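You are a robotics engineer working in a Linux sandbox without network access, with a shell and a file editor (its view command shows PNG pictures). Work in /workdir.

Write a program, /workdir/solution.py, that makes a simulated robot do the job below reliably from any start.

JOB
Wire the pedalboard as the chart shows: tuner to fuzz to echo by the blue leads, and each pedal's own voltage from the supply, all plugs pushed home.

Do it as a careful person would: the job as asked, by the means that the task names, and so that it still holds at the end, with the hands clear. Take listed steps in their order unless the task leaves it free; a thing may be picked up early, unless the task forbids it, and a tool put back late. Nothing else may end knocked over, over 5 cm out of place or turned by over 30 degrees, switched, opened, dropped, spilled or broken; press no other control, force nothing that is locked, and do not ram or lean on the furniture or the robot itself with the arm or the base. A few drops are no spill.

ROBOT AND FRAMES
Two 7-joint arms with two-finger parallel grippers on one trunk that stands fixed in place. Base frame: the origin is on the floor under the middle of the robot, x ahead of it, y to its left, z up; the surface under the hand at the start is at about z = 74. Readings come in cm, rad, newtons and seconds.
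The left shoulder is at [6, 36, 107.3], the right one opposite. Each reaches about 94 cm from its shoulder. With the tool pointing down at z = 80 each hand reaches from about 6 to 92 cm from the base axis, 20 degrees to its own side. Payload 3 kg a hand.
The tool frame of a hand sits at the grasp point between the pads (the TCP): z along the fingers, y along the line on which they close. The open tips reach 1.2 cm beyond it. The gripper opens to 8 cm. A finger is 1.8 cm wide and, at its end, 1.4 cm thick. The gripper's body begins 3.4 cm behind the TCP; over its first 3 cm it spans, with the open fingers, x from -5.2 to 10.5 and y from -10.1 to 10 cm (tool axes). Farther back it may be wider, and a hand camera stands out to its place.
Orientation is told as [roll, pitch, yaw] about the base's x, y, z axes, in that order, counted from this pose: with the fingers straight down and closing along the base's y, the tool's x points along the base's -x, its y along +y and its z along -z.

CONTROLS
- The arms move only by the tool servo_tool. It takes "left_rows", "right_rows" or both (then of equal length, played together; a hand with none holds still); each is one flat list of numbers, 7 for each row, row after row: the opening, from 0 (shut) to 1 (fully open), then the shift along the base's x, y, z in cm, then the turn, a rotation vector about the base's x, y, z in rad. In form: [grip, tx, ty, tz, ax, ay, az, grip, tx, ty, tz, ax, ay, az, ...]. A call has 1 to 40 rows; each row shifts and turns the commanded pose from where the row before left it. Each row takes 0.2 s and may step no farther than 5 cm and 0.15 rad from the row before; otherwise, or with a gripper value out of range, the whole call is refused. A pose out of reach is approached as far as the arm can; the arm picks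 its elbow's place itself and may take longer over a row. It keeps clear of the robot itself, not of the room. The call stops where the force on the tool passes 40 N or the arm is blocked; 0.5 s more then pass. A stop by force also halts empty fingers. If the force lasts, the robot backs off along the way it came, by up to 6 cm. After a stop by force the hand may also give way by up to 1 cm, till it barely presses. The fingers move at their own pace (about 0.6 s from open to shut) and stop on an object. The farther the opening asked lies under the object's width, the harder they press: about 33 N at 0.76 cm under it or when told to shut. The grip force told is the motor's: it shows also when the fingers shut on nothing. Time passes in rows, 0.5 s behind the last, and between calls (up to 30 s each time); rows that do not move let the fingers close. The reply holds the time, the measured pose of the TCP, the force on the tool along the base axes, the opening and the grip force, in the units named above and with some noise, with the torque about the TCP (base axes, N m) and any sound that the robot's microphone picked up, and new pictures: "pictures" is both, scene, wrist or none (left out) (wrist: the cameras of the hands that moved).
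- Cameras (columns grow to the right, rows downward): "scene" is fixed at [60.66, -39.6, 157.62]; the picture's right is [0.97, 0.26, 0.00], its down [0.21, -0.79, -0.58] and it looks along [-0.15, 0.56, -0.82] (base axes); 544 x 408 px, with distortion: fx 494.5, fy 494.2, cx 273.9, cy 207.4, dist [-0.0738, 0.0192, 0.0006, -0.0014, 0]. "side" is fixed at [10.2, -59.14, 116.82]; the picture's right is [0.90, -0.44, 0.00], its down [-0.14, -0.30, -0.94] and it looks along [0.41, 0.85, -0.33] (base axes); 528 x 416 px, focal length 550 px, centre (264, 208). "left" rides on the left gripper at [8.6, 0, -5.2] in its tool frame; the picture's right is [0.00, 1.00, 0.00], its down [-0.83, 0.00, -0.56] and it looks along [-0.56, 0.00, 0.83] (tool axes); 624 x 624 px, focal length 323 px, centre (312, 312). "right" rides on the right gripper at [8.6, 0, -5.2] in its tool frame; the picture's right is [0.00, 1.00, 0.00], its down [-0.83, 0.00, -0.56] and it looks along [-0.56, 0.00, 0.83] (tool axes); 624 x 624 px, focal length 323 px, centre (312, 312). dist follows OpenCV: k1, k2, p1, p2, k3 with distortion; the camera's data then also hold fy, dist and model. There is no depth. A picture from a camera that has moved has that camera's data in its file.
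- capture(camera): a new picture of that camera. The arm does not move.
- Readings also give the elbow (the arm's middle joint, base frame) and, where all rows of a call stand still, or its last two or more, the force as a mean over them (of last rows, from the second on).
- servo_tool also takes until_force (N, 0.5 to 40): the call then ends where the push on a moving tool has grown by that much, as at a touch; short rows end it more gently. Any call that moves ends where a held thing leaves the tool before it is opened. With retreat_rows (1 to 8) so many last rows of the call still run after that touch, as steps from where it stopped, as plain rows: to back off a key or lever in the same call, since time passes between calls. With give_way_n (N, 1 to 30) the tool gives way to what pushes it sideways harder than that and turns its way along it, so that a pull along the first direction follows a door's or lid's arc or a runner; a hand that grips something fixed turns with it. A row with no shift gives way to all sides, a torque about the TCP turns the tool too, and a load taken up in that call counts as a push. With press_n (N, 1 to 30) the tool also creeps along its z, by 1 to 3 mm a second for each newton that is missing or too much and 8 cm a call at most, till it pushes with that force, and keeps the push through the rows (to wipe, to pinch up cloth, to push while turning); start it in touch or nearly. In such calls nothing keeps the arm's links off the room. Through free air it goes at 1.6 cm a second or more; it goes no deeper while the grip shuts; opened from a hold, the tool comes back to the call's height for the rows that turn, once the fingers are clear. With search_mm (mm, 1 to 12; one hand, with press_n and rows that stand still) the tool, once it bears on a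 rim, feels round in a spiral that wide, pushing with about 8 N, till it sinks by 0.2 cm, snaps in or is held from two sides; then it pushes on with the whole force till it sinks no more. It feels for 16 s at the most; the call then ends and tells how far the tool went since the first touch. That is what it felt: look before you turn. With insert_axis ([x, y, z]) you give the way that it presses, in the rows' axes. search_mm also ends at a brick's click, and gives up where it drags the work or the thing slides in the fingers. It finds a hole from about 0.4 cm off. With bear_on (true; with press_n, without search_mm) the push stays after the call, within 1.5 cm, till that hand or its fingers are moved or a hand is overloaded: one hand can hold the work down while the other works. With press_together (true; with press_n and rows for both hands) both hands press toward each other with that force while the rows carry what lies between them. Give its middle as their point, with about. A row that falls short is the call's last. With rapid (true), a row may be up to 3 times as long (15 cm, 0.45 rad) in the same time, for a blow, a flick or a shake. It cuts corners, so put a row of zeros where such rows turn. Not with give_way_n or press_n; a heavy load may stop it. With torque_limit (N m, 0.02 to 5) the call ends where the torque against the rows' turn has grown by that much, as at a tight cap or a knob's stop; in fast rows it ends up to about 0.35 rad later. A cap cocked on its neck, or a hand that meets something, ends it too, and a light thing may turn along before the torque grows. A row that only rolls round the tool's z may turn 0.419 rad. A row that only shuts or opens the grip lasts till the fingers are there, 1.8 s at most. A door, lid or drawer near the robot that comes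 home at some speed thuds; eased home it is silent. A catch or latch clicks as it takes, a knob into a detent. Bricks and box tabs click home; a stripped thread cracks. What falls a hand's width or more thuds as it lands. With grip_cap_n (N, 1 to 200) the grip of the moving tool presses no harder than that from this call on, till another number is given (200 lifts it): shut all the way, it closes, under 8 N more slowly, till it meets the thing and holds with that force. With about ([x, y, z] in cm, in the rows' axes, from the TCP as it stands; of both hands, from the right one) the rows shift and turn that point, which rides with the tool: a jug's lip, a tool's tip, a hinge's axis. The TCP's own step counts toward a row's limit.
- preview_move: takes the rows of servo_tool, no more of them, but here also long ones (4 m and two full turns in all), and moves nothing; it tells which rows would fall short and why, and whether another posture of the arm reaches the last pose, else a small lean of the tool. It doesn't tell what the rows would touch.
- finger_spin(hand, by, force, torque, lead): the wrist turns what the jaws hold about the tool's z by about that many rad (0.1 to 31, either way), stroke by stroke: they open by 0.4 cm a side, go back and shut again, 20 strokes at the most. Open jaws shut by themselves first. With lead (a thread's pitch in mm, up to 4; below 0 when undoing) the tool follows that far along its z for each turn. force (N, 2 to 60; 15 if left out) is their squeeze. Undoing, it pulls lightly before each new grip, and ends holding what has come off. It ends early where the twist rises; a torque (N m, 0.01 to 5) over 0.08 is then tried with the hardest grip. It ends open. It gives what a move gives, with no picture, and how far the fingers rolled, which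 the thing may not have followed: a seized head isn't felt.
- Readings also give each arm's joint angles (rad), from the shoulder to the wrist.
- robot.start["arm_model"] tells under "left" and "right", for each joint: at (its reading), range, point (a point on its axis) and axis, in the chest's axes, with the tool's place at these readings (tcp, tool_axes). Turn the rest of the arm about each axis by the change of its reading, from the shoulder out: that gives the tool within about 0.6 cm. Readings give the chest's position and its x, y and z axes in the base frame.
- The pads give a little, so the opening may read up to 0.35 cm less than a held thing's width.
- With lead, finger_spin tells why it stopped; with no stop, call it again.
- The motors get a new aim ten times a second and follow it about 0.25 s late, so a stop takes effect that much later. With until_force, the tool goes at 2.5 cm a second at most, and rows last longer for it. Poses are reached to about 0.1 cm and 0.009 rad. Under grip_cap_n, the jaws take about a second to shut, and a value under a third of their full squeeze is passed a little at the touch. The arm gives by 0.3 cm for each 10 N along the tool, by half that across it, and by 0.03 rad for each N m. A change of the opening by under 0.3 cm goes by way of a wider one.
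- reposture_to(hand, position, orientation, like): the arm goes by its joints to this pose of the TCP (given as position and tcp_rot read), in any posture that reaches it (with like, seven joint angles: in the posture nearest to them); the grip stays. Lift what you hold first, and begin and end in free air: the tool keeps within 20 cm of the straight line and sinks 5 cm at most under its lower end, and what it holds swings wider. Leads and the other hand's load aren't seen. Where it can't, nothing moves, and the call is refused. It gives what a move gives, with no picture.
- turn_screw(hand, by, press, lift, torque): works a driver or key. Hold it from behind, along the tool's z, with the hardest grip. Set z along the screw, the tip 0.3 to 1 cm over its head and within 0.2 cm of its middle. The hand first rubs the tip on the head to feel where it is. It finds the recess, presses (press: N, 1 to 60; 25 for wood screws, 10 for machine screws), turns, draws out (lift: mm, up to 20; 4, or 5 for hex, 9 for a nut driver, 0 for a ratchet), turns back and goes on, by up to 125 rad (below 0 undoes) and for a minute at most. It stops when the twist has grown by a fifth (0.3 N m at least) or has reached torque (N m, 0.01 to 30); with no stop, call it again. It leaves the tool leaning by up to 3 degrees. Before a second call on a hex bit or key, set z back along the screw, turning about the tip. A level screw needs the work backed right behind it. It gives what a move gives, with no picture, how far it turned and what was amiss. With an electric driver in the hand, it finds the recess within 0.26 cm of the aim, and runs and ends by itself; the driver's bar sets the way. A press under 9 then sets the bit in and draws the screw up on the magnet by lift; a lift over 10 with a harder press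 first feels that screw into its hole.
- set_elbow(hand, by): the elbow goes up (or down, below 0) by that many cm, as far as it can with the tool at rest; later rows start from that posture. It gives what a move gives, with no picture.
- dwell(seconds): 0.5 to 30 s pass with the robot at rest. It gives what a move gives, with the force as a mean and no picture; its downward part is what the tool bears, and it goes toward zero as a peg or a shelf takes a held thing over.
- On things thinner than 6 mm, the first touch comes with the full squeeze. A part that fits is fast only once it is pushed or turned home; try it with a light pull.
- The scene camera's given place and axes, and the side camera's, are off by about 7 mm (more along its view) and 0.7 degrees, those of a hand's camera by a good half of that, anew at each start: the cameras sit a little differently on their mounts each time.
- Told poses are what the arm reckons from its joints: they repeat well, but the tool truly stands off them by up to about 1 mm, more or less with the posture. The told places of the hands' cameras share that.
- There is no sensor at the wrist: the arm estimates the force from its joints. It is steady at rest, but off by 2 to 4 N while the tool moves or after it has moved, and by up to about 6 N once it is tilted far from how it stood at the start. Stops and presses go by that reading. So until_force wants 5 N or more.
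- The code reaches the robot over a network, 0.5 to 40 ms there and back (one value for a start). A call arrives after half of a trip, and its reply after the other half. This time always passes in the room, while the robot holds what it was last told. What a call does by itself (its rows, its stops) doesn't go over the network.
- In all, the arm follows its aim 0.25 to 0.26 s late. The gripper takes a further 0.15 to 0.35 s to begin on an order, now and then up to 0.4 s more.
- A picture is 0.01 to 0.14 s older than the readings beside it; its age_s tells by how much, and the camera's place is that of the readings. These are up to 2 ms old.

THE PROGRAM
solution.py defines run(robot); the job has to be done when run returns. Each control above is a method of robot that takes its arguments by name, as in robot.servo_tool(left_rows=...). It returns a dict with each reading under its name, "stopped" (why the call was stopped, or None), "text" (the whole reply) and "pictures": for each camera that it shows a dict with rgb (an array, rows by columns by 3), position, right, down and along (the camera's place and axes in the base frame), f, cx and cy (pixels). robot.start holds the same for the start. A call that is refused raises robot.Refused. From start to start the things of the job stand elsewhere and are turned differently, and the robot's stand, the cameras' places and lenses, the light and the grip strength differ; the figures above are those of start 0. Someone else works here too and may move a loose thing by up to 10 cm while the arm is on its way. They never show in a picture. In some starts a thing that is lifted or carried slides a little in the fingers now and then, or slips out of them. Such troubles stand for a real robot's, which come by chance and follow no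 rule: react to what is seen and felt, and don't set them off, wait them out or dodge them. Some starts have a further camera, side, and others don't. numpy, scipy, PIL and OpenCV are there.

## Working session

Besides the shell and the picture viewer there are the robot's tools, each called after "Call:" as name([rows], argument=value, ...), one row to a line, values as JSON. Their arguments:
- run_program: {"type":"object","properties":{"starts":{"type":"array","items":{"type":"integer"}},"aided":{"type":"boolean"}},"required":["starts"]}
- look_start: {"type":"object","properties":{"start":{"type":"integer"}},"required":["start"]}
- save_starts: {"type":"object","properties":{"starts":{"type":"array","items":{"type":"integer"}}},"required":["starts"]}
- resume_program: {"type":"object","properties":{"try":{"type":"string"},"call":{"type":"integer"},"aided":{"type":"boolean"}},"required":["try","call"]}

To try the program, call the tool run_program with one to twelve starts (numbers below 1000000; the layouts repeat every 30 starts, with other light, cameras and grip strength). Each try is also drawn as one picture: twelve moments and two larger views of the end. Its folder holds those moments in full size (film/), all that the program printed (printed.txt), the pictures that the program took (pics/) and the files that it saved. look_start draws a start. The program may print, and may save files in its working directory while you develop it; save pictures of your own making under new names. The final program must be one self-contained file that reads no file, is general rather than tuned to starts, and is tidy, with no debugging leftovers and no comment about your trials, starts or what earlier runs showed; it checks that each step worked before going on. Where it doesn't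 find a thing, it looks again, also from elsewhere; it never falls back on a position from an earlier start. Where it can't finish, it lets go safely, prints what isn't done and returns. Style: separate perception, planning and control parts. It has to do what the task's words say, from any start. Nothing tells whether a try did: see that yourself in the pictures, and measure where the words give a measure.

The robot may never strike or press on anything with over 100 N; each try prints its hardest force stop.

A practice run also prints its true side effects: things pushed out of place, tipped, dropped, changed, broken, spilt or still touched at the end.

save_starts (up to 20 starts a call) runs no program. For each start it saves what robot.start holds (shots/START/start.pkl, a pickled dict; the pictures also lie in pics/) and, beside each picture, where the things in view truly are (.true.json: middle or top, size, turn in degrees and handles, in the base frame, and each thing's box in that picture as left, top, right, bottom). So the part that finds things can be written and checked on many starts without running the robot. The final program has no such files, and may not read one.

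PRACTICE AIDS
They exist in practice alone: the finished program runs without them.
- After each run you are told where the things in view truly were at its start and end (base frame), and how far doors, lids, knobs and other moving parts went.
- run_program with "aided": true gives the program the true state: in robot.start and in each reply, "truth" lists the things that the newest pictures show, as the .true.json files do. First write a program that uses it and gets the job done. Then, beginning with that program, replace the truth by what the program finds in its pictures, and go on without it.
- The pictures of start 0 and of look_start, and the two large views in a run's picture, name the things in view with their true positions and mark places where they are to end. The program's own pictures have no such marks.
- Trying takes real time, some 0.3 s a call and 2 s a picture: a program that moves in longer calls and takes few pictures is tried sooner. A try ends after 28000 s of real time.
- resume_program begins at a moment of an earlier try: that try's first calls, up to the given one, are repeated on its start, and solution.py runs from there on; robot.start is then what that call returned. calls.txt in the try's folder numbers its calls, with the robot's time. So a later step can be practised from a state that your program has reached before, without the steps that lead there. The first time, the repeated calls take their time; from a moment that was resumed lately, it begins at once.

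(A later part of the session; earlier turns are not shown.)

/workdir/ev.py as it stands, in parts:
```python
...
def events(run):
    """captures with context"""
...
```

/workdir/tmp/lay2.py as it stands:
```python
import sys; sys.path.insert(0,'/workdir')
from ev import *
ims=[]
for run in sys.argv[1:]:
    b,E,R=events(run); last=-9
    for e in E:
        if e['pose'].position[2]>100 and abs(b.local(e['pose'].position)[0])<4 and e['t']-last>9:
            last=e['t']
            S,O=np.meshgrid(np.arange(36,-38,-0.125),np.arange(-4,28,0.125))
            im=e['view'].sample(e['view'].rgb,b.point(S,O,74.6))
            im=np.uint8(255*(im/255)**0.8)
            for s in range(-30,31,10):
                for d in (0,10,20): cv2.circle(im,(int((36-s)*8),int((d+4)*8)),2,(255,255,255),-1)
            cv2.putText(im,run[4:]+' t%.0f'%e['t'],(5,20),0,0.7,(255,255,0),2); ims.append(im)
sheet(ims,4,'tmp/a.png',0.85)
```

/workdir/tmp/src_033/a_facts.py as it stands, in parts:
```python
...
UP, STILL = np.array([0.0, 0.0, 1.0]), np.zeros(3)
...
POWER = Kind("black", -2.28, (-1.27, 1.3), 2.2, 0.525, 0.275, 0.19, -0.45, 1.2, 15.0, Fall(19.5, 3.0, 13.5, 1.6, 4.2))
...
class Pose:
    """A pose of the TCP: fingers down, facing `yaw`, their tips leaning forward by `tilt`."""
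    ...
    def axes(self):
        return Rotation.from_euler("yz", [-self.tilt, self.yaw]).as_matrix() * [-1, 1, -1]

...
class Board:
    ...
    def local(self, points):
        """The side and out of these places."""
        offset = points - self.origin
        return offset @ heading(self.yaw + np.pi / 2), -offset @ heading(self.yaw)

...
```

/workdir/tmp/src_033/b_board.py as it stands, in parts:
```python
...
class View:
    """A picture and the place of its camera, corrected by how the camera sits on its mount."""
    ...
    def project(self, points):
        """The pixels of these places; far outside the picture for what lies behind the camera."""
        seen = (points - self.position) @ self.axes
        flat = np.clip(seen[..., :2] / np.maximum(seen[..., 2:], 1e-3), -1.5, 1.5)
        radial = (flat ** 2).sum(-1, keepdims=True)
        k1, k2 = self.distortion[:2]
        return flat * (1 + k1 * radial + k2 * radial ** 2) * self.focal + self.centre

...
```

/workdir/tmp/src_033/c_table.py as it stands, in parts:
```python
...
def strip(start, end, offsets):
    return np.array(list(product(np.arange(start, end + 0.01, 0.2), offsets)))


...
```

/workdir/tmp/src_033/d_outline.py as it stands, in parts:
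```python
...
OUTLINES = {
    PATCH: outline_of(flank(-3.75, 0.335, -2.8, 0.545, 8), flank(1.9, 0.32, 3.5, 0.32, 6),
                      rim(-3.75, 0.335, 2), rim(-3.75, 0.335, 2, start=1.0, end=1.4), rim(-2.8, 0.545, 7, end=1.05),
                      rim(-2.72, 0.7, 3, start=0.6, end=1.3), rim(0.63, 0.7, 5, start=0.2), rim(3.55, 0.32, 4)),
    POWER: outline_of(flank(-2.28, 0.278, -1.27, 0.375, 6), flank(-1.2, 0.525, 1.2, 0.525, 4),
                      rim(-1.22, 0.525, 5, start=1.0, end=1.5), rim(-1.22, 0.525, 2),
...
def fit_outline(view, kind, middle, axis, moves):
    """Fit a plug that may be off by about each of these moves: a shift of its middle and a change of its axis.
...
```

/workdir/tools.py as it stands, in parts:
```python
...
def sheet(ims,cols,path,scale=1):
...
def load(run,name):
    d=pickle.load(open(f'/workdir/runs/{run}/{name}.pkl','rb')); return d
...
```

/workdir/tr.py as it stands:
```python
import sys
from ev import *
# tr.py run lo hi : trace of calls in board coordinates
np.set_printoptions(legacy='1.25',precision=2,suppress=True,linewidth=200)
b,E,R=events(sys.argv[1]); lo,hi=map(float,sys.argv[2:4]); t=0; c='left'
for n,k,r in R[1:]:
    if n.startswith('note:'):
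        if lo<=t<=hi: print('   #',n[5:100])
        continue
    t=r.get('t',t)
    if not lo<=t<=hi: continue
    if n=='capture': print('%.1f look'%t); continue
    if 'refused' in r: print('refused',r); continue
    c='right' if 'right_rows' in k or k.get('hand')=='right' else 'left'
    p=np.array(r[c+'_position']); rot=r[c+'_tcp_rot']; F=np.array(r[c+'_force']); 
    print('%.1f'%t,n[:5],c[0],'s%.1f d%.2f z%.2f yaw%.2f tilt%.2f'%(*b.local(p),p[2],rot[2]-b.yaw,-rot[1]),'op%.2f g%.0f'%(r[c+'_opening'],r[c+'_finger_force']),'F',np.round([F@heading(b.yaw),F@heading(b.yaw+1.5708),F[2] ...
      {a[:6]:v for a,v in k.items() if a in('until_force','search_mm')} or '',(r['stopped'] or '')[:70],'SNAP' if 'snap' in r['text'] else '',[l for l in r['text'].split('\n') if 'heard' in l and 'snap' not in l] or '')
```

View /workdir/tmp/a.png

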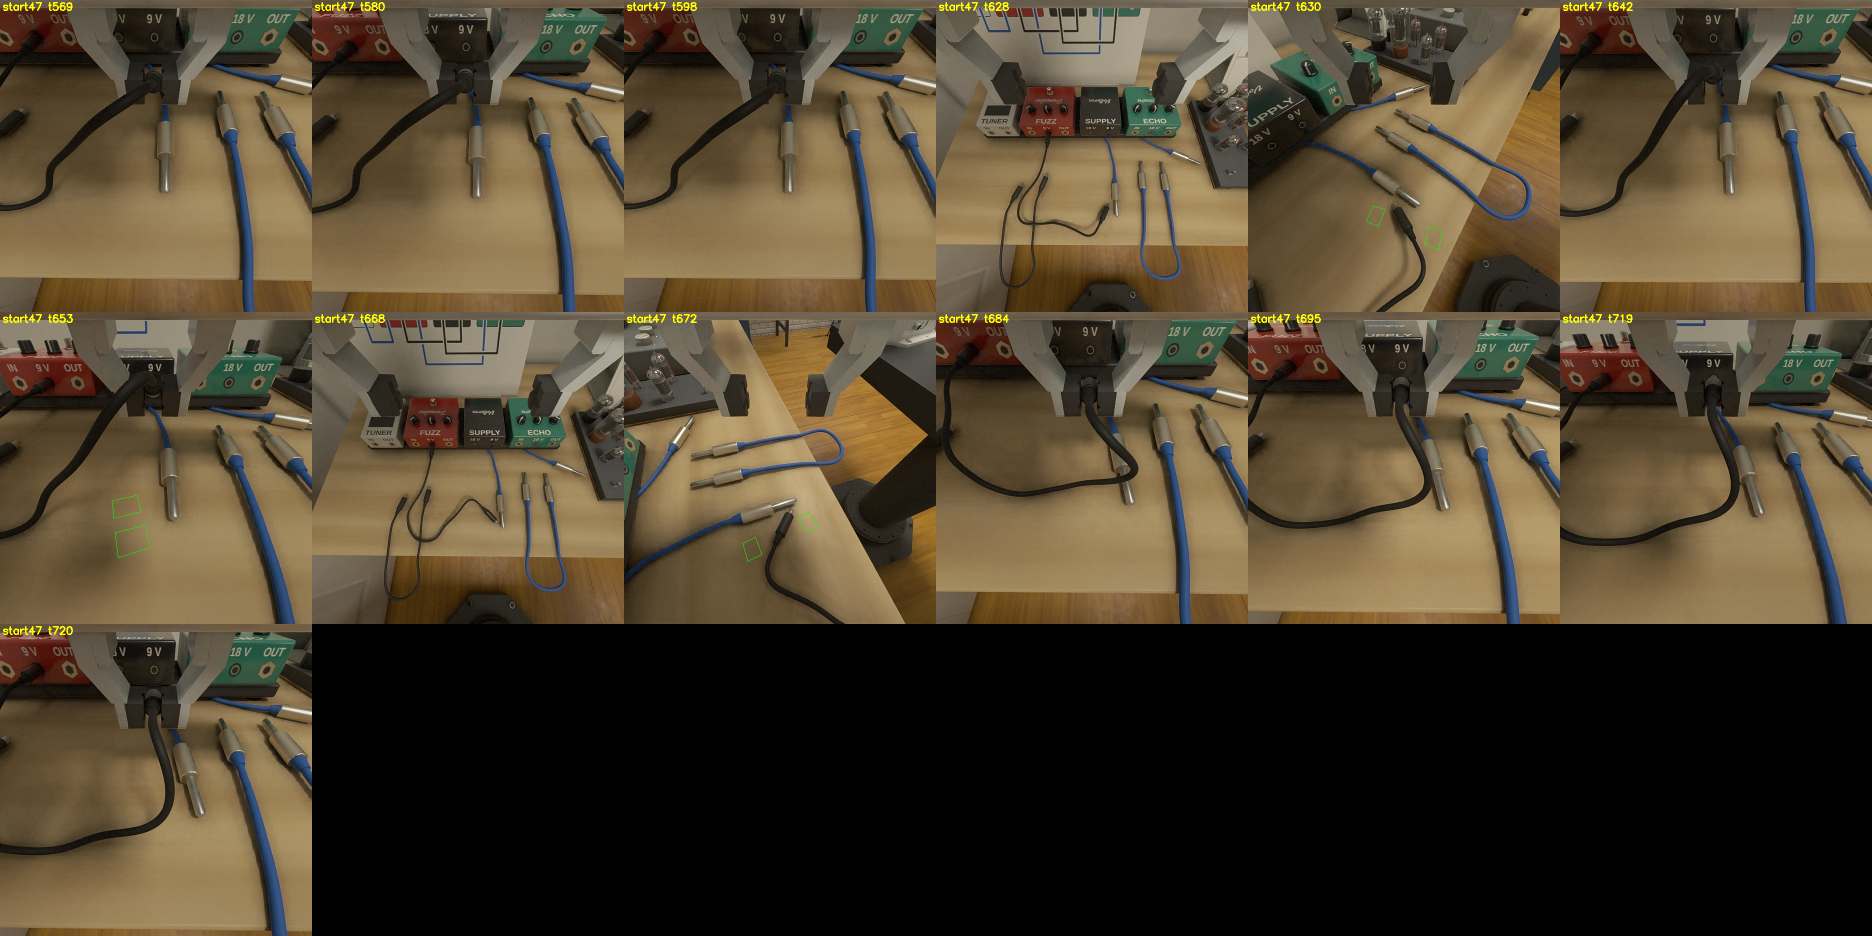

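```bash
cd /workdir && cat ev.py; ls *.py tmp/*.py; python - <<'E'
import sys; sys.path.insert(0,'/workdir')
from ev import *
b,E,R=events('033_start47')
e=min(E,key=lambda e:abs(e['t']-569))
print(R[e['i']][2]['truth'])
E
python tr.py 033_start47 556 615
```

```text
from lib import *
from tools import *
def events(run):
    """captures with context"""
    R=rec(run); last=dict(R[0][2]); note=''; out=[]; end=[k for n,k,r in R if n=='note:end']
    first=[k['board'] for n,k,r in R if n.startswith('note:') and k.get('board')]
    board=Board(*first[0]) if first else None; mounts=dict(zip(('left','right'),end[0]['mounts'])) if end else {}
    for i,(n,k,r) in enumerate(R):
        if n.startswith('note:'): note=n[5:]; continue
        last.update({a:b for a,b in r.items() if a not in('pictures',)})
        if n=='capture' and k['camera'] in('left','right'):
            c=k['camera']; _,p,y=last[c+'_tcp_rot']
            out.append(dict(i=i,t=last['t'],note=note,cam=c,view=View(r['pictures'][c],mounts.get(c,np.zeros(6)),float(last[c+'_opening'])),pose=Pose(np.array(last[c+'_position']),y,-p),truth=r.get('truth',[]),opening=float(last[c+'_opening'])))
    return board,out,R
ba.py
ba2.py
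build.py
coarse.py
data.py
dev.py
dev_survey.py
devkit.py
ev.py
explore_lib.py
firsts.py
kin_test.py
lib.py
plot_layouts.py
rect.py
rect2.py
rp.py
show.py
solution.py
t1.py
t10.py
t11.py
t12.py
t13.py
t2.py
t3.py
t4.py
t5.py
t6.py
t7.py
t8.py
t9.py
tmp/all30.py
tmp/bends.py
tmp/c2.py
tmp/c3.py
tmp/cl2.py
tmp/cordlays.py
tmp/cross.py
tmp/d14.py
tmp/d30.py
tmp/d31.py
tmp/e1.py
tmp/e2.py
tmp/e3.py
tmp/e30.py
tmp/e31.py
tmp/e32.py
tmp/e33.py
tmp/e34.py
tmp/e35.py
tmp/f_plan_old.py
tmp/holds.py
tmp/holds2.py
tmp/holds3.py
tmp/holds4.py
tmp/holds5.py
tmp/holdview.py
tmp/inway.py
tmp/land.py
tmp/land2.py
tmp/lay.py
tmp/lay2.py
tmp/lay30.py
tmp/leads.py
tmp/mkfirsts.py
tmp/oe.py
tmp/pushes.py
tmp/q1.py
tmp/reach.py
tmp/seats.py
tmp/seats2.py
tmp/seats3.py
tmp/sounds.py
tmp/sub.py
tmp/traps.py
tmp/x.py
tools.py
tr.py
v.py
x_common.py
x_data.py
x_land.py
x_land16.py
x_landb.py
x_pow.py
x_same.py
x_swing.py
[{'name': 'blue patch lead', 'centre': [46.0, -2.8, 74.3], 'corners': [[40.5, -5.3, 73.9], [53.6, -5.7, 74.7], [53.8, -0.9, 74.8], [40.6, -0.2, 74.0]], 'top_z': 74.8}, {'name': 'patch plug', 'centre': [57.4, -1.1, 74.7], 'size': [1.4, 1.4, 7.2], 'yaw': -94.0, 'tilt': 88, 'foot_top_z': [73.8, 75.6]}, {'name': 'patch plug', 'centre': [57.2, -5.8, 74.7], 'size': [1.4, 1.4, 7.2], 'yaw': -91.0, 'tilt': 90, 'foot_top_z': [74.0, 75.4]}, {'name': 'blue patch lead', 'centre': [66.1, 2.0, 74.3], 'corners': [[63.5, -7.8, 74.7], [71.7, 2.2, 74.3], [69.4, 7.2, 74.3], [56.5, 4.7, 74.7]], 'top_z': 74.7}, {'name': 'patch plug', 'centre': [61.9, -11.0, 74.7], 'size': [1.4, 1.4, 7.2], 'yaw': 153.0, 'tilt': 90, 'foot_top_z': [74.0, 75.4]}, {'name': 'patch plug', 'centre': [52.9, 4.8, 74.7], 'size': [1.4, 1.4, 7.2], 'yaw': 89.0, 'tilt': 90, 'foot_top_z': [74.0, 75.4]}, {'name': 'black power lead',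 'centre': [52.2, 14.5, 77.7], 'corners': [[52.4, 5.7, 81.0], [62.8, 19.0, 77.7], [51.3, 19.3, 77.3], [48.3, 15.8, 74.3]], 'top_z': 82.0}, {'name': 'power plug', 'centre': [65.0, 19.0, 77.8], 'size': [1.1, 1.1, 4.4], 'yaw': -84.0, 'tilt': 91, 'foot_top_z': [77.1, 78.5]}, {'name': 'power plug', 'centre': [54.3, 5.7, 80.1], 'size': [1.1, 1.1, 4.4], 'yaw': 154.0, 'tilt': 64, 'foot_top_z': [78.5, 81.6]}, {'name': 'black power lead', 'centre': [45.1, 22.4, 74.2], 'corners': [[39.4, 20.0, 73.5], [54.0, 19.5, 74.8], [51.9, 25.2, 75.2], [39.0, 24.6, 73.0]], 'top_z': 75.5}, {'name': 'power plug', 'centre': [53.9, 24.6, 74.8], 'size': [1.1, 1.1, 4.4], 'yaw': -102.0, 'tilt': 79, 'foot_top_z': [73.7, 75.8]}, {'name': 'power plug', 'centre': [56.2, 19.2, 74.7], 'size': [1.1, 1.1, 4.4], 'yaw': -97.0, 'tilt': 85, 'foot_top_z': [73.8, 75.5]}, {'name': 'pedalboard', 'centre': [72.4, 12.3, 77.9], 'size': [44.2, 12.2, 7.8], 'yaw': -89.0, 'tilt': 0, 'foot_top_z': [74.0, 81.8]}, {'name': 'fuse', 'centre': [57.5, -18.4, 76.0], 'size': [0.6, 0.6, 3.2], 'yaw': -90.0, 'tilt': 0, 'foot_top_z': [74.4, 77.6]}, {'name': 'small valve', 'centre': [63.4, -18.4, 78.2], 'size': [2.1, 2.1, 5.8], 'yaw': -30.0, 'tilt': 0, 'foot_top_z': [75.3, 81.1]}, {'name': 'rectifier valve', 'centre': [69.2, -18.4, 79.4], 'size': [3.6, 3.6, 9.6], 'yaw': -65.0, 'tilt': 0, 'foot_top_z': [74.6, 84.2]}]
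556.9 servo l s2.8 d11.95 z100.98 yaw0.00 tilt-0.15 op7.99 g0 F [1 1 0]    
556.9 look
   # Taking a black plug to supply 9 V with the left hand.
559.3 servo l s-7.9 d12.82 z87.02 yaw-0.77 tilt-0.01 op5.10 g0 F [-1  2  1]    
559.3 look
560.7 servo l s-4.3 d16.77 z79.96 yaw-0.51 tilt-0.00 op3.60 g0 F [-1  0  0]    
564.0 servo l s-4.6 d16.68 z75.36 yaw-0.51 tilt0.00 op3.60 g0 F [0 1 0] {'until_': 8.0}   
565.2 servo l s-4.6 d16.68 z75.37 yaw-0.51 tilt0.00 op0.99 g30 F [-1  1  1]    
566.7 servo l s-4.6 d16.77 z87.05 yaw-0.51 tilt0.00 op0.99 g29 F [-1  1 -1]    
568.0 servo l s-6.4 d12.38 z87.00 yaw-0.01 tilt0.01 op0.99 g29 F [-2  2  0]    
569.3 servo l s-6.4 d12.55 z80.34 yaw0.00 tilt0.00 op0.99 g30 F [0 1 1]    
569.3 look
   #   hold [-0.75 -0.05  0.75  0.06  0.26]
571.9 servo l s-6.3 d3.82 z78.69 yaw0.00 tilt0.07 op0.99 g29 F [-1  1  0]    
573.7 servo l s-6.4 d2.61 z78.83 yaw0.00 tilt0.07 op0.99 g29 F [-2  2  2] {'until_': 15.0} stopped in row 6 (left hand): the force on the tool changed by as much  
575.5 servo l s-6.4 d2.62 z78.43 yaw-0.00 tilt0.06 op0.99 g29 F [-3  1  1] {'until_': 15.0} stopped in row 6 (left hand): the force on the tool changed by as much  
   #   rock -0.3 False
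577.7 servo l s-6.3 d2.35 z78.84 yaw0.00 tilt0.06 op0.99 g29 F [-2  1 -2] {'until_': 15.0} stopped in row 8 (left hand): the force on the tool changed by as much  
   #   rock 0.3 False
   #   push False 0.38 -1.01
579.0 servo l s-6.4 d3.88 z81.00 yaw0.00 tilt0.07 op0.99 g29 F [ 0  2 -2]    
580.5 servo l s-6.4 d12.39 z80.29 yaw0.00 tilt0.07 op0.99 g30 F [1 0 0]    
580.5 look
583.0 servo l s-6.4 d3.82 z78.59 yaw0.00 tilt-0.01 op0.99 g29 F [-2  2  1]    
591.9 servo l s-6.3 d2.28 z78.92 yaw0.01 tilt-0.01 op0.99 g30 F [-1  1  0] {'search': 4} stopped in row 5 (left hand): it sank and bears again, or is held from  
593.5 servo l s-6.3 d2.29 z78.92 yaw0.01 tilt-0.01 op0.99 g29 F [-4  2  5] {'until_': 15.0} stopped in row 5 (left hand): the force on the tool changed by as much  
   #   rock -0.3 False
595.2 servo l s-6.3 d2.32 z78.93 yaw0.01 tilt-0.02 op0.99 g29 F [-3  1  1] {'until_': 15.0} stopped in row 6 (left hand): the force on the tool changed by as much  
   #   rock 0.3 False
   #   push False 0.45 -0.98
596.5 servo l s-6.4 d3.71 z80.54 yaw0.00 tilt-0.01 op0.99 g29 F [ 0  2 -2]    
598.1 servo l s-6.4 d12.46 z80.32 yaw0.00 tilt-0.01 op0.99 g29 F [0 0 0]    
598.1 look
   #   hold [-0.19 -0.01  0.58 -0.06  0.26]
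600.5 servo l s-6.4 d3.27 z78.53 yaw-0.00 tilt-0.05 op0.99 g29 F [0 0 1]    
609.8 servo l s-6.3 d2.26 z78.96 yaw0.01 tilt-0.06 op0.99 g29 F [-2  2  0] {'search': 4} stopped in row 5 (left hand): it sank and bears again, or is held from  
611.4 servo l s-6.3 d2.26 z78.93 yaw0.01 tilt-0.05 op0.99 g29 F [-4  3  4] {'until_': 15.0} stopped in row 5 (left hand): the force on the tool changed by as much  
   #   rock -0.3 False
613.2 servo l s-6.4 d2.26 z78.97 yaw0.01 tilt-0.07 op0.99 g29 F [-2  1  1] {'until_': 15.0} stopped in row 6 (left hand): the force on the tool changed by as much  
   #   rock 0.3 False
   #   push False 0.88 -0.53
614.5 servo l s-6.4 d3.26 z80.43 yaw-0.00 tilt-0.05 op0.99 g28 F [-1  1 -1]    
   # Trouble: the plug does not go into supply 9 V
```

```bash
cd /workdir && cat tmp/holds5.py; cat tmp/holds4.py | head -40; cat tmp/holdview.py
```

```text
import sys; sys.path.insert(0,'/workdir')
from ev import *
import pickle
np.set_printoptions(legacy='1.25',precision=2,suppress=True,linewidth=220)
D=pickle.load(open('tmp/holds.pkl','rb')); out=[]
# mean picture of the plug in its own (along, across-at-silhouette) frame
for kind in (PATCH,POWER):
    acc=[]; accE=[]
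    for d in D:
        if d['kind']!=kind.name or abs(d['ttilt']-90)>1: continue
        P=Pose(*d['pose']); v=View(d['picture'],d['end'])
        ahead,left,up=Rotation.from_euler("yz", [-np.radians(d['ttilt']-90), P.yaw]).as_matrix().T
        mid=P.position+P.axes@d['true']+0.08*UP; ray=(mid-v.position); ray/=np.linalg.norm(ray); perp=np.cross(ray,left)
        m,a,q=fit_outline(v,kind,mid,ahead,[0.1*perp,0.1*left],[0.01*up])
        A,L=np.meshgrid(np.arange(kind.tip+2,kind.boot-1.2,-0.0125),np.arange(1.2,-1.2,-0.0125),indexing='ij')
        pts=m+A[...,None]*a+L[...,None]*left
        e=edge_map(v.rgb); im=v.sample(np.float32(v.rgb),pts); acc.append((im/im.mean()*90)); accE.append(v.sample(e[...,0]+e[...,2],pts))
        toward=v.position-m; toward-=toward@a*a; dist=np.linalg.norm(toward); fr=np.array([a,toward/dist,np.cross(a,toward)/dist])
        al,ra,ro=OUTLINES[kind][:,0].T; an=ro*np.arccos(ra/dist); pp=m+np.c_[al,ra*np.cos(an),ra*np.sin(an)]@fr
        n=np.cross(a,left); pp=v.position+(pp-v.position)*(((m-v.position)@n)/((pp-v.position)@n))[:,None]
        dots=np.c_[(1.2-(pp-m)@left)*80,(kind.tip+2-(pp-m)@a)*80]
        acc[-1]=(acc[-1],dots)
    im=np.uint8(np.clip(255*(np.mean([x for x,_ in acc],0)/255)**0.7,0,255)); E_=np.uint8(np.clip(np.mean(accE,0)*330,0,255)); E_=np.dstack([E_]*3); F=E_.copy()
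    for p in np.mean([x for _,x in acc],0): cv2.circle(F,tuple(np.int32(p)),1,(255,0,0),-1)
    out+=[im,E_,F]; print(len(acc))
sheet(out,6,'tmp/a.png',1.3)
import sys; sys.path.insert(0,'/workdir')
from ev import *
import pickle,time,lib
from multiprocessing import Pool
np.set_printoptions(legacy='1.25',precision=2,suppress=True,linewidth=200)
D=pickle.load(open('tmp/holds_all.pkl','rb'))
def mh(view,pose,expected,su,st,bias):
    ahead,left,up=Rotation.from_euler("yz",[expected.tilt-pose.tilt,pose.yaw]).as_matrix().T
    kind=expected.kind
    # pivot about the grip point: a turn also lifts the middle
    mid=pose.position+pose.axes@expected.middle+bias*up
    lever=-expected.middle[0]
    moves=np.array([[*0.9*ahead,0,0,0],[*su*up,0,0,0],[*0.07*left,0,0,0],[*st*lever*up,*st*up]])
    return fit2(view,kind,mid,ahead,moves,pose)
def fit2(view,kind,middle,axis,moves,pose):
    edges, random = edge_map(view.rgb), np.random.default_rng(0)
    tries = random.normal(size=(1, 9 ** len(moves), len(moves)))
    for blur, keep in ((2.0, 200), (1.6, 150), (1.3, 100), (1.0, 60), (0.8, 30), (0.6, 15), (0.5, 6), (0.5, 1)):
        middles, axes = np.split(np.r_[middle, axis] + tries.reshape(-1, len(moves)) @ moves, 2, axis=1)
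        axes = axes / np.linalg.norm(axes, axis=1, keepdims=True)
        match = outline_match(view, cv2.GaussianBlur(edges, (0, 0), blur), kind, middles, axes)
        score = match.reshape(tries.shape[:2]) - 0.004 * (tries ** 2).sum(-1)
        best = score.argmax(0) * tries.shape[1] + np.arange(tries.shape[1])
        best = best[np.argsort(-score.ravel()[best])[:keep]]
        elite = tries.reshape(-1, len(moves))[best]
        count = max(12, 1200 // keep)
        first, second = elite[random.integers(len(elite), size=(2, count, len(elite)))]
        steps = blur * (0.12 * random.normal(size=(count, len(elite), 1)) * (first - second)
                        + 0.06 * random.normal(size=first.shape))
        tries = np.r_[elite[None], elite + steps]
    middle,axis=middles[best[0]], axes[best[0]]
    return Hold(kind, (middle - pose.position) @ pose.axes, pose.tilt - np.arcsin(axis[2])), match[best[0]]
def err(d,*par):
    kind=PATCH if d['kind']=='blue' else POWER; P=Pose(*d['pose']); exp=Hold(kind,*d['exp'])
    h,m=mh(View(d['picture'],d['end']),P,exp,*par) if par else measure_hold(View(d['picture'],d['end']),P,exp)
    e=(h.middle-d['true'])@P.axes.T; dt=P.tilt-h.tilt-np.radians(d['ttilt']-90)
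    return np.array([e@heading(P.yaw),e[2]+kind.tip*dt,e[2]+d['true'][0]*dt,np.degrees(dt),m])
def job(a):
    par,scale=a
    base=lib.OUTLINES[POWER].copy()
import sys; sys.path.insert(0,'/workdir')
from ev import *
import pickle
D=[d for d in pickle.load(open('tmp/holds.pkl','rb')) if d['kind']=='black']; ims=[]
def draw(im,view,kind,mid,axis,col,x0,y0,S):
    toward=view.position-mid; toward-=toward@axis*axis; dist=np.linalg.norm(toward)
    F=np.array([axis,toward/dist,np.cross(axis,toward)/dist])
    along,radius,rnd=np.moveaxis(OUTLINES[kind],-1,0); ang=rnd*np.arccos(radius/dist)
    px=view.project(mid+np.stack([along,radius*np.cos(ang),radius*np.sin(ang)],-1)@F)[:,0]
    for x,y in px: cv2.circle(im,(int((x-x0+.5)*S),int((y-y0+.5)*S)),2,col,-1)
for d in D:
    if (d['run'][-1],round(d['t'])) not in [('3',161),('3',169),('3',222),('5',526),('5',297),('5',270),('1',514),('5',146)]: continue
    P=Pose(*d['pose']); v=View(d['picture'],d['end']); h,m=measure_hold(v,P,Hold(POWER,*d['exp']))
    x0,y0,S=272,395,6; im=cv2.resize(np.uint8(255*(v.rgb[y0:y0+105,x0:x0+80]/255)**0.5),None,fx=S,fy=S,interpolation=cv2.INTER_CUBIC)
    ax=Rotation.from_euler('yz',[h.tilt-P.tilt,P.yaw]).as_matrix()[:,0]
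    draw(im,v,POWER,P.position+P.axes@h.middle,ax,(0,255,0),x0,y0,S)
    im=np.ascontiguousarray(im[::-1,::-1]); cv2.putText(im,'%s t%.0f m%.2f'%(d['run'][-1],d['t'],m),(5,20),0,0.7,(255,255,0),2); ims.append(im)
sheet(ims,4,'tmp/a.png',0.9)
```

```bash
cd /workdir && cat > tmp/hset.py <<'E'
# collect every look over a held plug, with the truth and the hold that the program expected
import sys,glob,pickle; sys.path.insert(0,'/workdir')
from ev import *
from multiprocessing import Pool
def collect(run):
    try: b,E,R=events(run)
    except Exception as x: return []
    out=[]
    for e in E:
        P=e['pose']; s,o=b.local(P.position)
        if not(e['opening']<1.6 and 79<P.position[2]<80.6 and abs(o-12.5)<0.4): continue
        T=[t for t in e['truth'] if t['name'].endswith('plug') and np.linalg.norm(np.array(t['centre'])-P.position)<3.2]
        if not T: continue
        t=min(T,key=lambda t:np.linalg.norm(np.array(t['centre'])-P.position)); kind='blue' if 'patch' in t['name'] else 'black'
        # grasp pose: last closing
        g=None
        for n,k,r in R[:e['i']][::-1]:
            if n=='servo_tool' and len(k.get(e['cam']+'_rows',[]))==7 and k[e['cam']+'_rows'][0]==0:
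                _,p,y=r[e['cam']+'_tcp_rot']; g=Pose(np.array(r[e['cam']+'_position']),y,-p); gt=r['t']; break
        first=not any(x['t']>gt for x in out)
        res=''
        for n,k,r in R[e['i']+1:]:
            if n=='capture': break
            if n.startswith('note:'): res+=n[5:].strip()+';'
            if 'push' in res: break
        out.append(dict(run=run,t=e['t'],kind=kind,pose=(P.position,P.yaw,P.tilt),picture=e['view'].picture,mount=e['view'].mount if hasattr(e['view'],'mount') else None,
             end=[k for n,k,r in R if n=='note:end'][0]['mounts'][e['cam']=='right'],true=(np.array(t['centre'])-P.position)@P.axes,ttilt=t['tilt'],tyaw=t['yaw'],g=(g.position,g.yaw,g.tilt),first=first,res=res,opening=e['opening']))
    return out
if __name__=='__main__':
    runs=sorted(r.split('/')[-1] for a in sys.argv[1:] for r in glob.glob('runs/'+a))
    with Pool(2) as p: D=sum(p.map(collect,runs),[])
    pickle.dump(D,open('tmp/hset.pkl','wb'))
    np.set_printoptions(precision=2,suppress=True,legacy='1.25')
    for kind in('blue','black'):
        F=[d for d in D if d['kind']==kind and d['first']]
        print(kind,len(F),'tilt off',np.sort([d['ttilt']-90 for d in F]).tolist())
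    for d in D:
        if abs(d['ttilt']-90)>9 or 'False' in d['res'].split('push')[-1] or 'Trouble' in d['res']: print(d['run'],round(d['t']),d['kind'],d['first'],d['true'],d['ttilt'],d['tyaw'],'hand %.2f'%d['pose'][2],d['res'][-70:])
E
python tmp/hset.py '03[0-3]_*' 2>&1 | tail -70
```

```text
blue 148 tilt off [-6, -6, -4, -2, -1, -1, -1, -1, -1, -1, -1, -1, -1, -1, -1, -1, 0, 0, 0, 0, 0, 0, 0, 0, 0, 0, 0, 0, 0, 0, 0, 0, 0, 0, 0, 0, 0, 0, 0, 0, 0, 0, 0, 0, 0, 0, 0, 0, 0, 0, 0, 0, 0, 0, 0, 0, 0, 0, 0, 0, 0, 0, 0, 0, 0, 0, 0, 0, 0, 0, 0, 0, 0, 0, 0, 0, 0, 0, 0, 0, 0, 0, 0, 0, 0, 0, 0, 0, 0, 0, 0, 0, 0, 0, 0, 0, 0, 0, 0, 0, 0, 0, 0, 0, 1, 1, 1, 1, 1, 1, 1, 1, 1, 1, 1, 1, 1, 1, 1, 1, 1, 1, 1, 1, 1, 1, 1, 1, 1, 1, 1, 1, 1, 1, 2, 2, 2, 2, 2, 2, 3, 3, 3, 4, 4, 6, 6, 9]
black 112 tilt off [-30, -26, -20, -16, -11, -8, -7, -7, -3, -3, -2, -2, -1, -1, -1, -1, -1, -1, -1, -1, -1, -1, -1, -1, -1, 0, 0, 0, 0, 0, 0, 0, 0, 0, 0, 0, 0, 0, 0, 0, 0, 0, 0, 0, 0, 0, 0, 0, 0, 0, 0, 0, 0, 0, 0, 0, 0, 0, 0, 0, 0, 0, 0, 0, 0, 0, 0, 0, 0, 0, 0, 0, 0, 0, 1, 1, 1, 1, 1, 1, 1, 1, 1, 1, 1, 1, 1, 1, 1, 1, 1, 1, 1, 1, 1, 1, 2, 2, 2, 2, 2, 2, 2, 2, 2, 2, 3, 3, 4, 4, 5, 7]
031_start17 214 blue False [-1.1  -0.    0.64] 91 -89.0 hand -0.14 [-1.17  0.02  0.45 -0.14  0.49];Trouble: fuzz out is not where it was;
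031_start18 265 blue True [-1.07 -0.    0.76] 90 -91.0 hand -0.01 rock -0.3 False;rock 0.3 False;push False 0.39 -0.79;
031_start18 278 blue False [-1.09 -0.03  0.81] 89 -91.0 hand -0.01 rock -0.3 False;rock 0.3 False;push False 0.38 -0.76;
031_start18 292 blue False [-1.08 -0.03  0.95] 88 -91.0 hand 0.02 rock -0.3 False;rock 0.3 False;push False 0.5 -0.68;
033_start32 371 black True [-0.62  0.01 -0.39] 93 -96.0 hand -0.00 Trouble: the plug has slid too far back in the fingers;
033_start47 569 black True [-0.46 -0.02  0.24] 64 154.0 hand 0.00 .75  0.06  0.26];rock -0.3 False;rock 0.3 False;push False 0.38 -1.01;
033_start47 580 black False [-0.48 -0.01  0.32] 68 152.0 hand 0.07 rock -0.3 False;rock 0.3 False;push False 0.45 -0.98;
033_start47 598 black False [-0.47  0.04  0.21] 66 154.0 hand -0.01 .58 -0.06  0.26];rock -0.3 False;rock 0.3 False;push False 0.88 -0.53;
033_start47 642 black True [-0.68  0.03 -0.05] 60 -145.0 hand 0.00 0.78  0.25  0.27];rock -0.3 False;rock 0.3 False;push False 1.75 0.15;
033_start47 653 black False [-0.68 -0.05  0.02] 70 -137.0 hand 0.26    0.6  0.26 0.2 ];Trouble: the plug does not sit well in the fingers;
033_start47 684 black True [-1.04 -0.02  0.42] 70 -87.0 hand 0.00 rock -0.3 False;rock 0.3 False;push False -0.42 -2.21;
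033_start47 695 black False [-1.    0.03  0.47] 77 -87.0 hand 0.12 rock -0.3 False;rock 0.3 False;push False -0.34 -1.76;
033_start47 720 black True [-0.97  0.01  0.47] 79 -86.0 hand 0.14 1.19  0.23  0.36];rock -0.3 False;rock 0.3 True;push True -0.25 -1.56;
033_start50 515 black True [-1.53 -0.02  1.12] 74 -89.0 hand 0.26 .82  0.16  0.3 ];rock -0.3 False;rock 0.3 False;push False 1.63 -0.73;
033_start50 525 black False [-1.29  0.01  1.25] 54 -86.0 hand 0.16  1.03  0.23  0.25];Trouble: the plug does not sit well in the fingers;
```

```bash
cd /workdir && cat > tmp/hv.py <<'E'
import sys; sys.path.insert(0,'/workdir')
from ev import *
import pickle
np.set_printoptions(precision=2,suppress=True,legacy='1.25')
D=[d for d in pickle.load(open('tmp/hset.pkl','rb')) if d['kind']=='black' and abs(d['ttilt']-90)>6]; ims=[]
def draw(im,view,kind,mid,axis,col,x0,y0,S):
    toward=view.position-mid; toward-=toward@axis*axis; dist=np.linalg.norm(toward)
    F=np.array([axis,toward/dist,np.cross(axis,toward)/dist])
    along,radius,rnd=np.moveaxis(OUTLINES[kind],-1,0); ang=rnd*np.arccos(np.minimum(radius/dist,1))
    px=view.project(mid+np.stack([along,radius*np.cos(ang),radius*np.sin(ang)],-1)@F)[:,0]
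    for x,y in px: cv2.circle(im,(int((x-x0+.5)*S),int((y-y0+.5)*S)),1,col,-1)
for d in D:
    P=Pose(*d['pose']); v=View(d['picture'],d['end'])
    ahead,left,up=Rotation.from_euler("yz",[-np.radians(d['ttilt']-90),P.yaw]).as_matrix().T
    mid=P.position+P.axes@d['true']+0.08*UP
    m,a,q=fit_outline(v,POWER,mid,ahead,[(0.1*ahead,STILL),(0.07*up,STILL),(0.07*left,STILL),(STILL,0.02*up)])
    print(d['run'],round(d['t']),d['ttilt'],d['true'],'match at truth %.2f'%q,d['res'][:60])
    x0,y0,S=272,400,5; im=cv2.resize(np.uint8(255*(v.rgb[y0:y0+95,x0:x0+80]/255)**0.5),None,fx=S,fy=S,interpolation=cv2.INTER_CUBIC)
    draw(im,v,POWER,m,a,(0,255,0),x0,y0,S)
    im=np.ascontiguousarray(im[::-1,::-1]); cv2.putText(im,'%s t%.0f %d m%.2f'%(d['run'][-2:],d['t'],d['ttilt'],q),(5,20),0,0.7,(255,255,0),2); ims.append(im)
sheet(ims,6,'tmp/a.png',0.8)
E
python tmp/hv.py
```

```text
031_start12 298 97 [-1.04  0.02  0.98] match at truth 0.42 push True -0.09 -1.4;
033_start47 569 64 [-0.46 -0.02  0.24] match at truth 0.44 hold [-0.75 -0.05  0.75  0.06  0.26];rock -0.3 False;rock 0.
033_start47 580 68 [-0.48 -0.01  0.32] match at truth 0.52 rock -0.3 False;rock 0.3 False;push False 0.45 -0.98;
033_start47 598 66 [-0.47  0.04  0.21] match at truth 0.29 hold [-0.19 -0.01  0.58 -0.06  0.26];rock -0.3 False;rock 0.
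033_start47 642 60 [-0.68  0.03 -0.05] match at truth 0.39 hold [ 0.34 -0.01  0.78  0.25  0.27];rock -0.3 False;rock 0.
033_start47 653 70 [-0.68 -0.05  0.02] match at truth 0.53 hold [0.51 0.   0.6  0.26 0.2 ];Trouble: the plug does not s
033_start47 684 70 [-1.04 -0.02  0.42] match at truth 0.32 rock -0.3 False;rock 0.3 False;push False -0.42 -2.21;
033_start47 695 77 [-1.    0.03  0.47] match at truth 0.38 rock -0.3 False;rock 0.3 False;push False -0.34 -1.76;
033_start47 719 83 [-0.97  0.06  0.4 ] match at truth 0.32 
033_start47 720 79 [-0.97  0.01  0.47] match at truth 0.34 hold [-1.32 -0.05  1.19  0.23  0.36];rock -0.3 False;rock 0.
033_start50 179 83 [ 0.26 -0.02  0.52] match at truth 0.41 rock -0.3 False;rock 0.3 True;push True -0.28 -0.37;
033_start50 488 82 [-0.36  0.01  0.66] match at truth 0.41 push True -0.18 -0.79;
033_start50 515 74 [-1.53 -0.02  1.12] match at truth 0.46 hold [-0.51  0.05  0.82  0.16  0.3 ];rock -0.3 False;rock 0.
033_start50 525 54 [-1.29  0.01  1.25] match at truth 0.31 hold [-1.54 -0.05  1.03  0.23  0.25];Trouble: the plug does 
033_start50 553 83 [-0.24 -0.01  0.82] match at truth 0.27 hold [-1.16  0.01  1.34  0.28  0.26];rock -0.3 True;push Tru
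```

View /workdir/tmp/a.png

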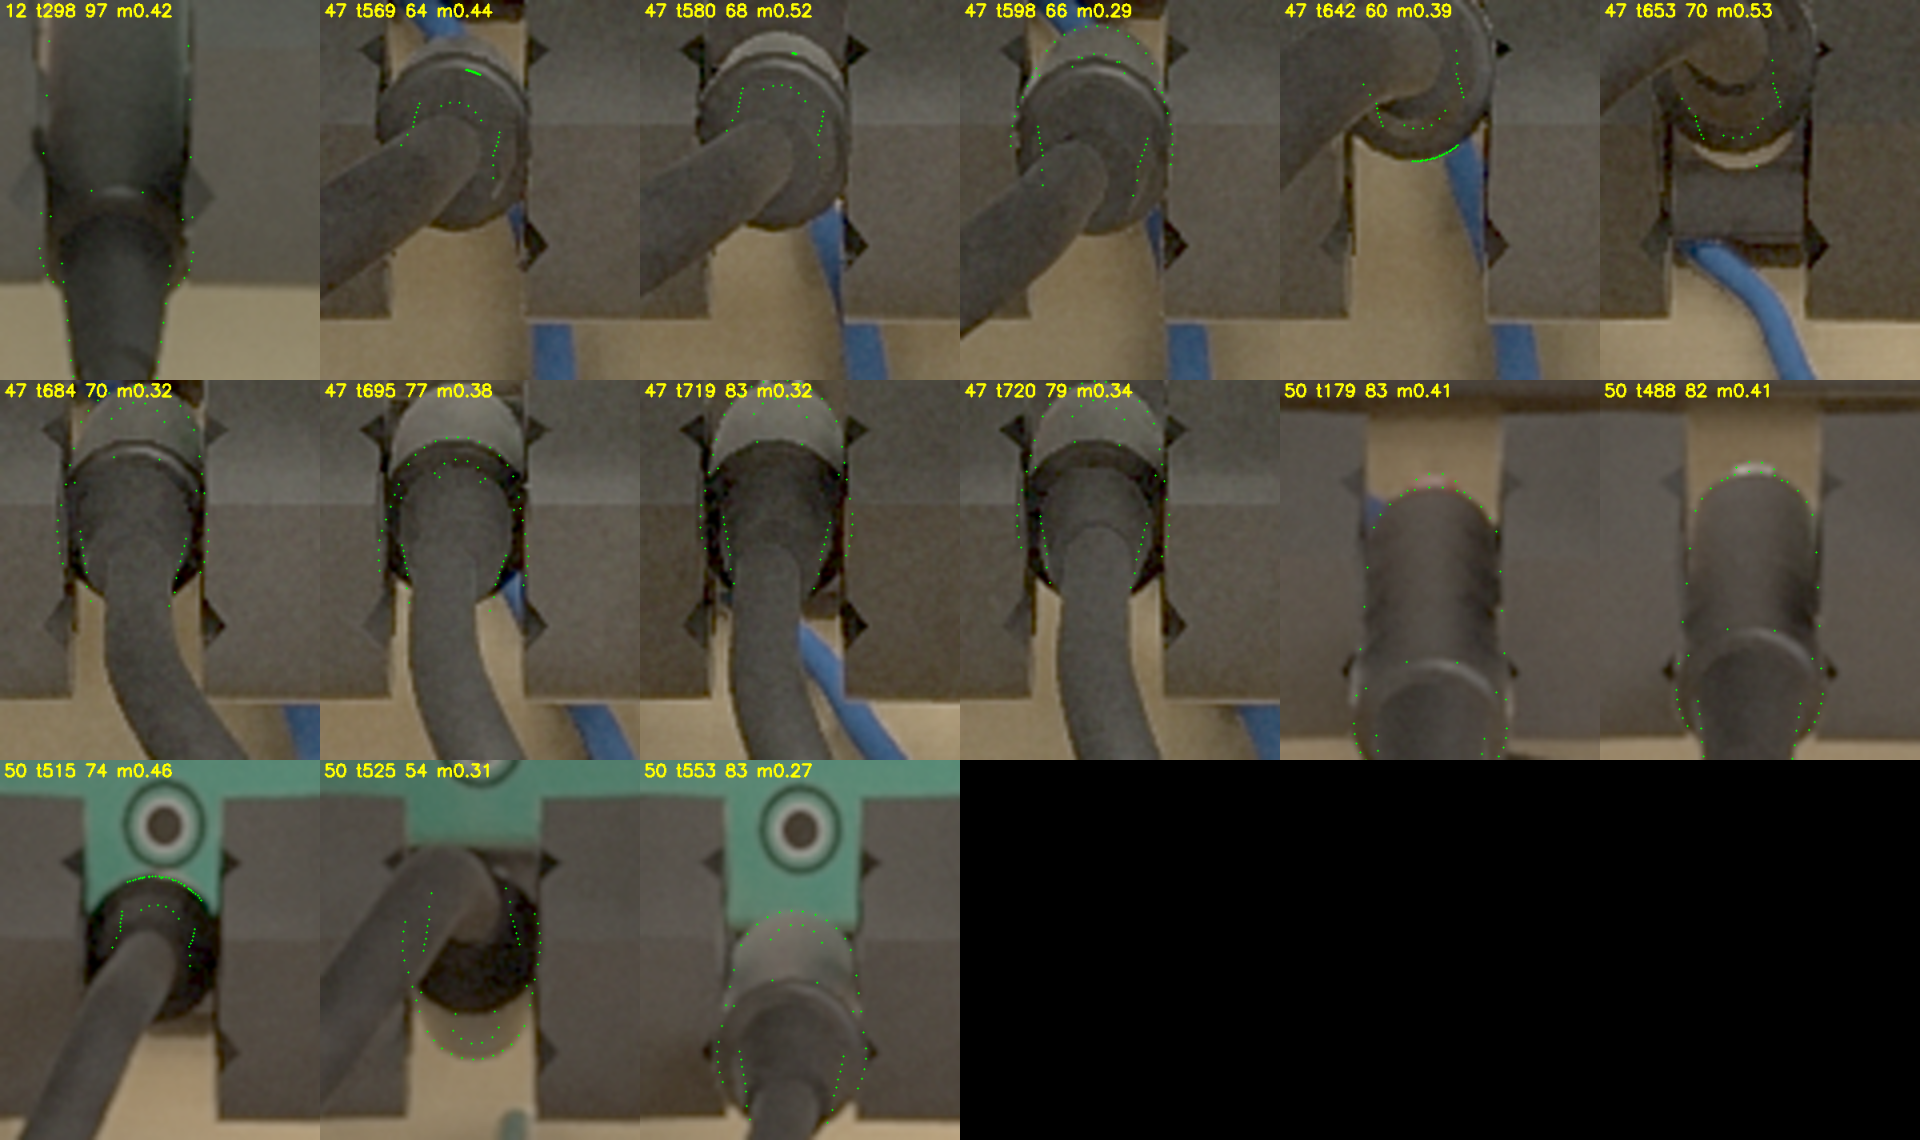

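```bash
cd /workdir && python tmp/lay2.py 033_start50 && python -c "
import cv2
a=cv2.imread('tmp/a.png'); print(a.shape)"
```

```text
(1088, 2013, 3)
```

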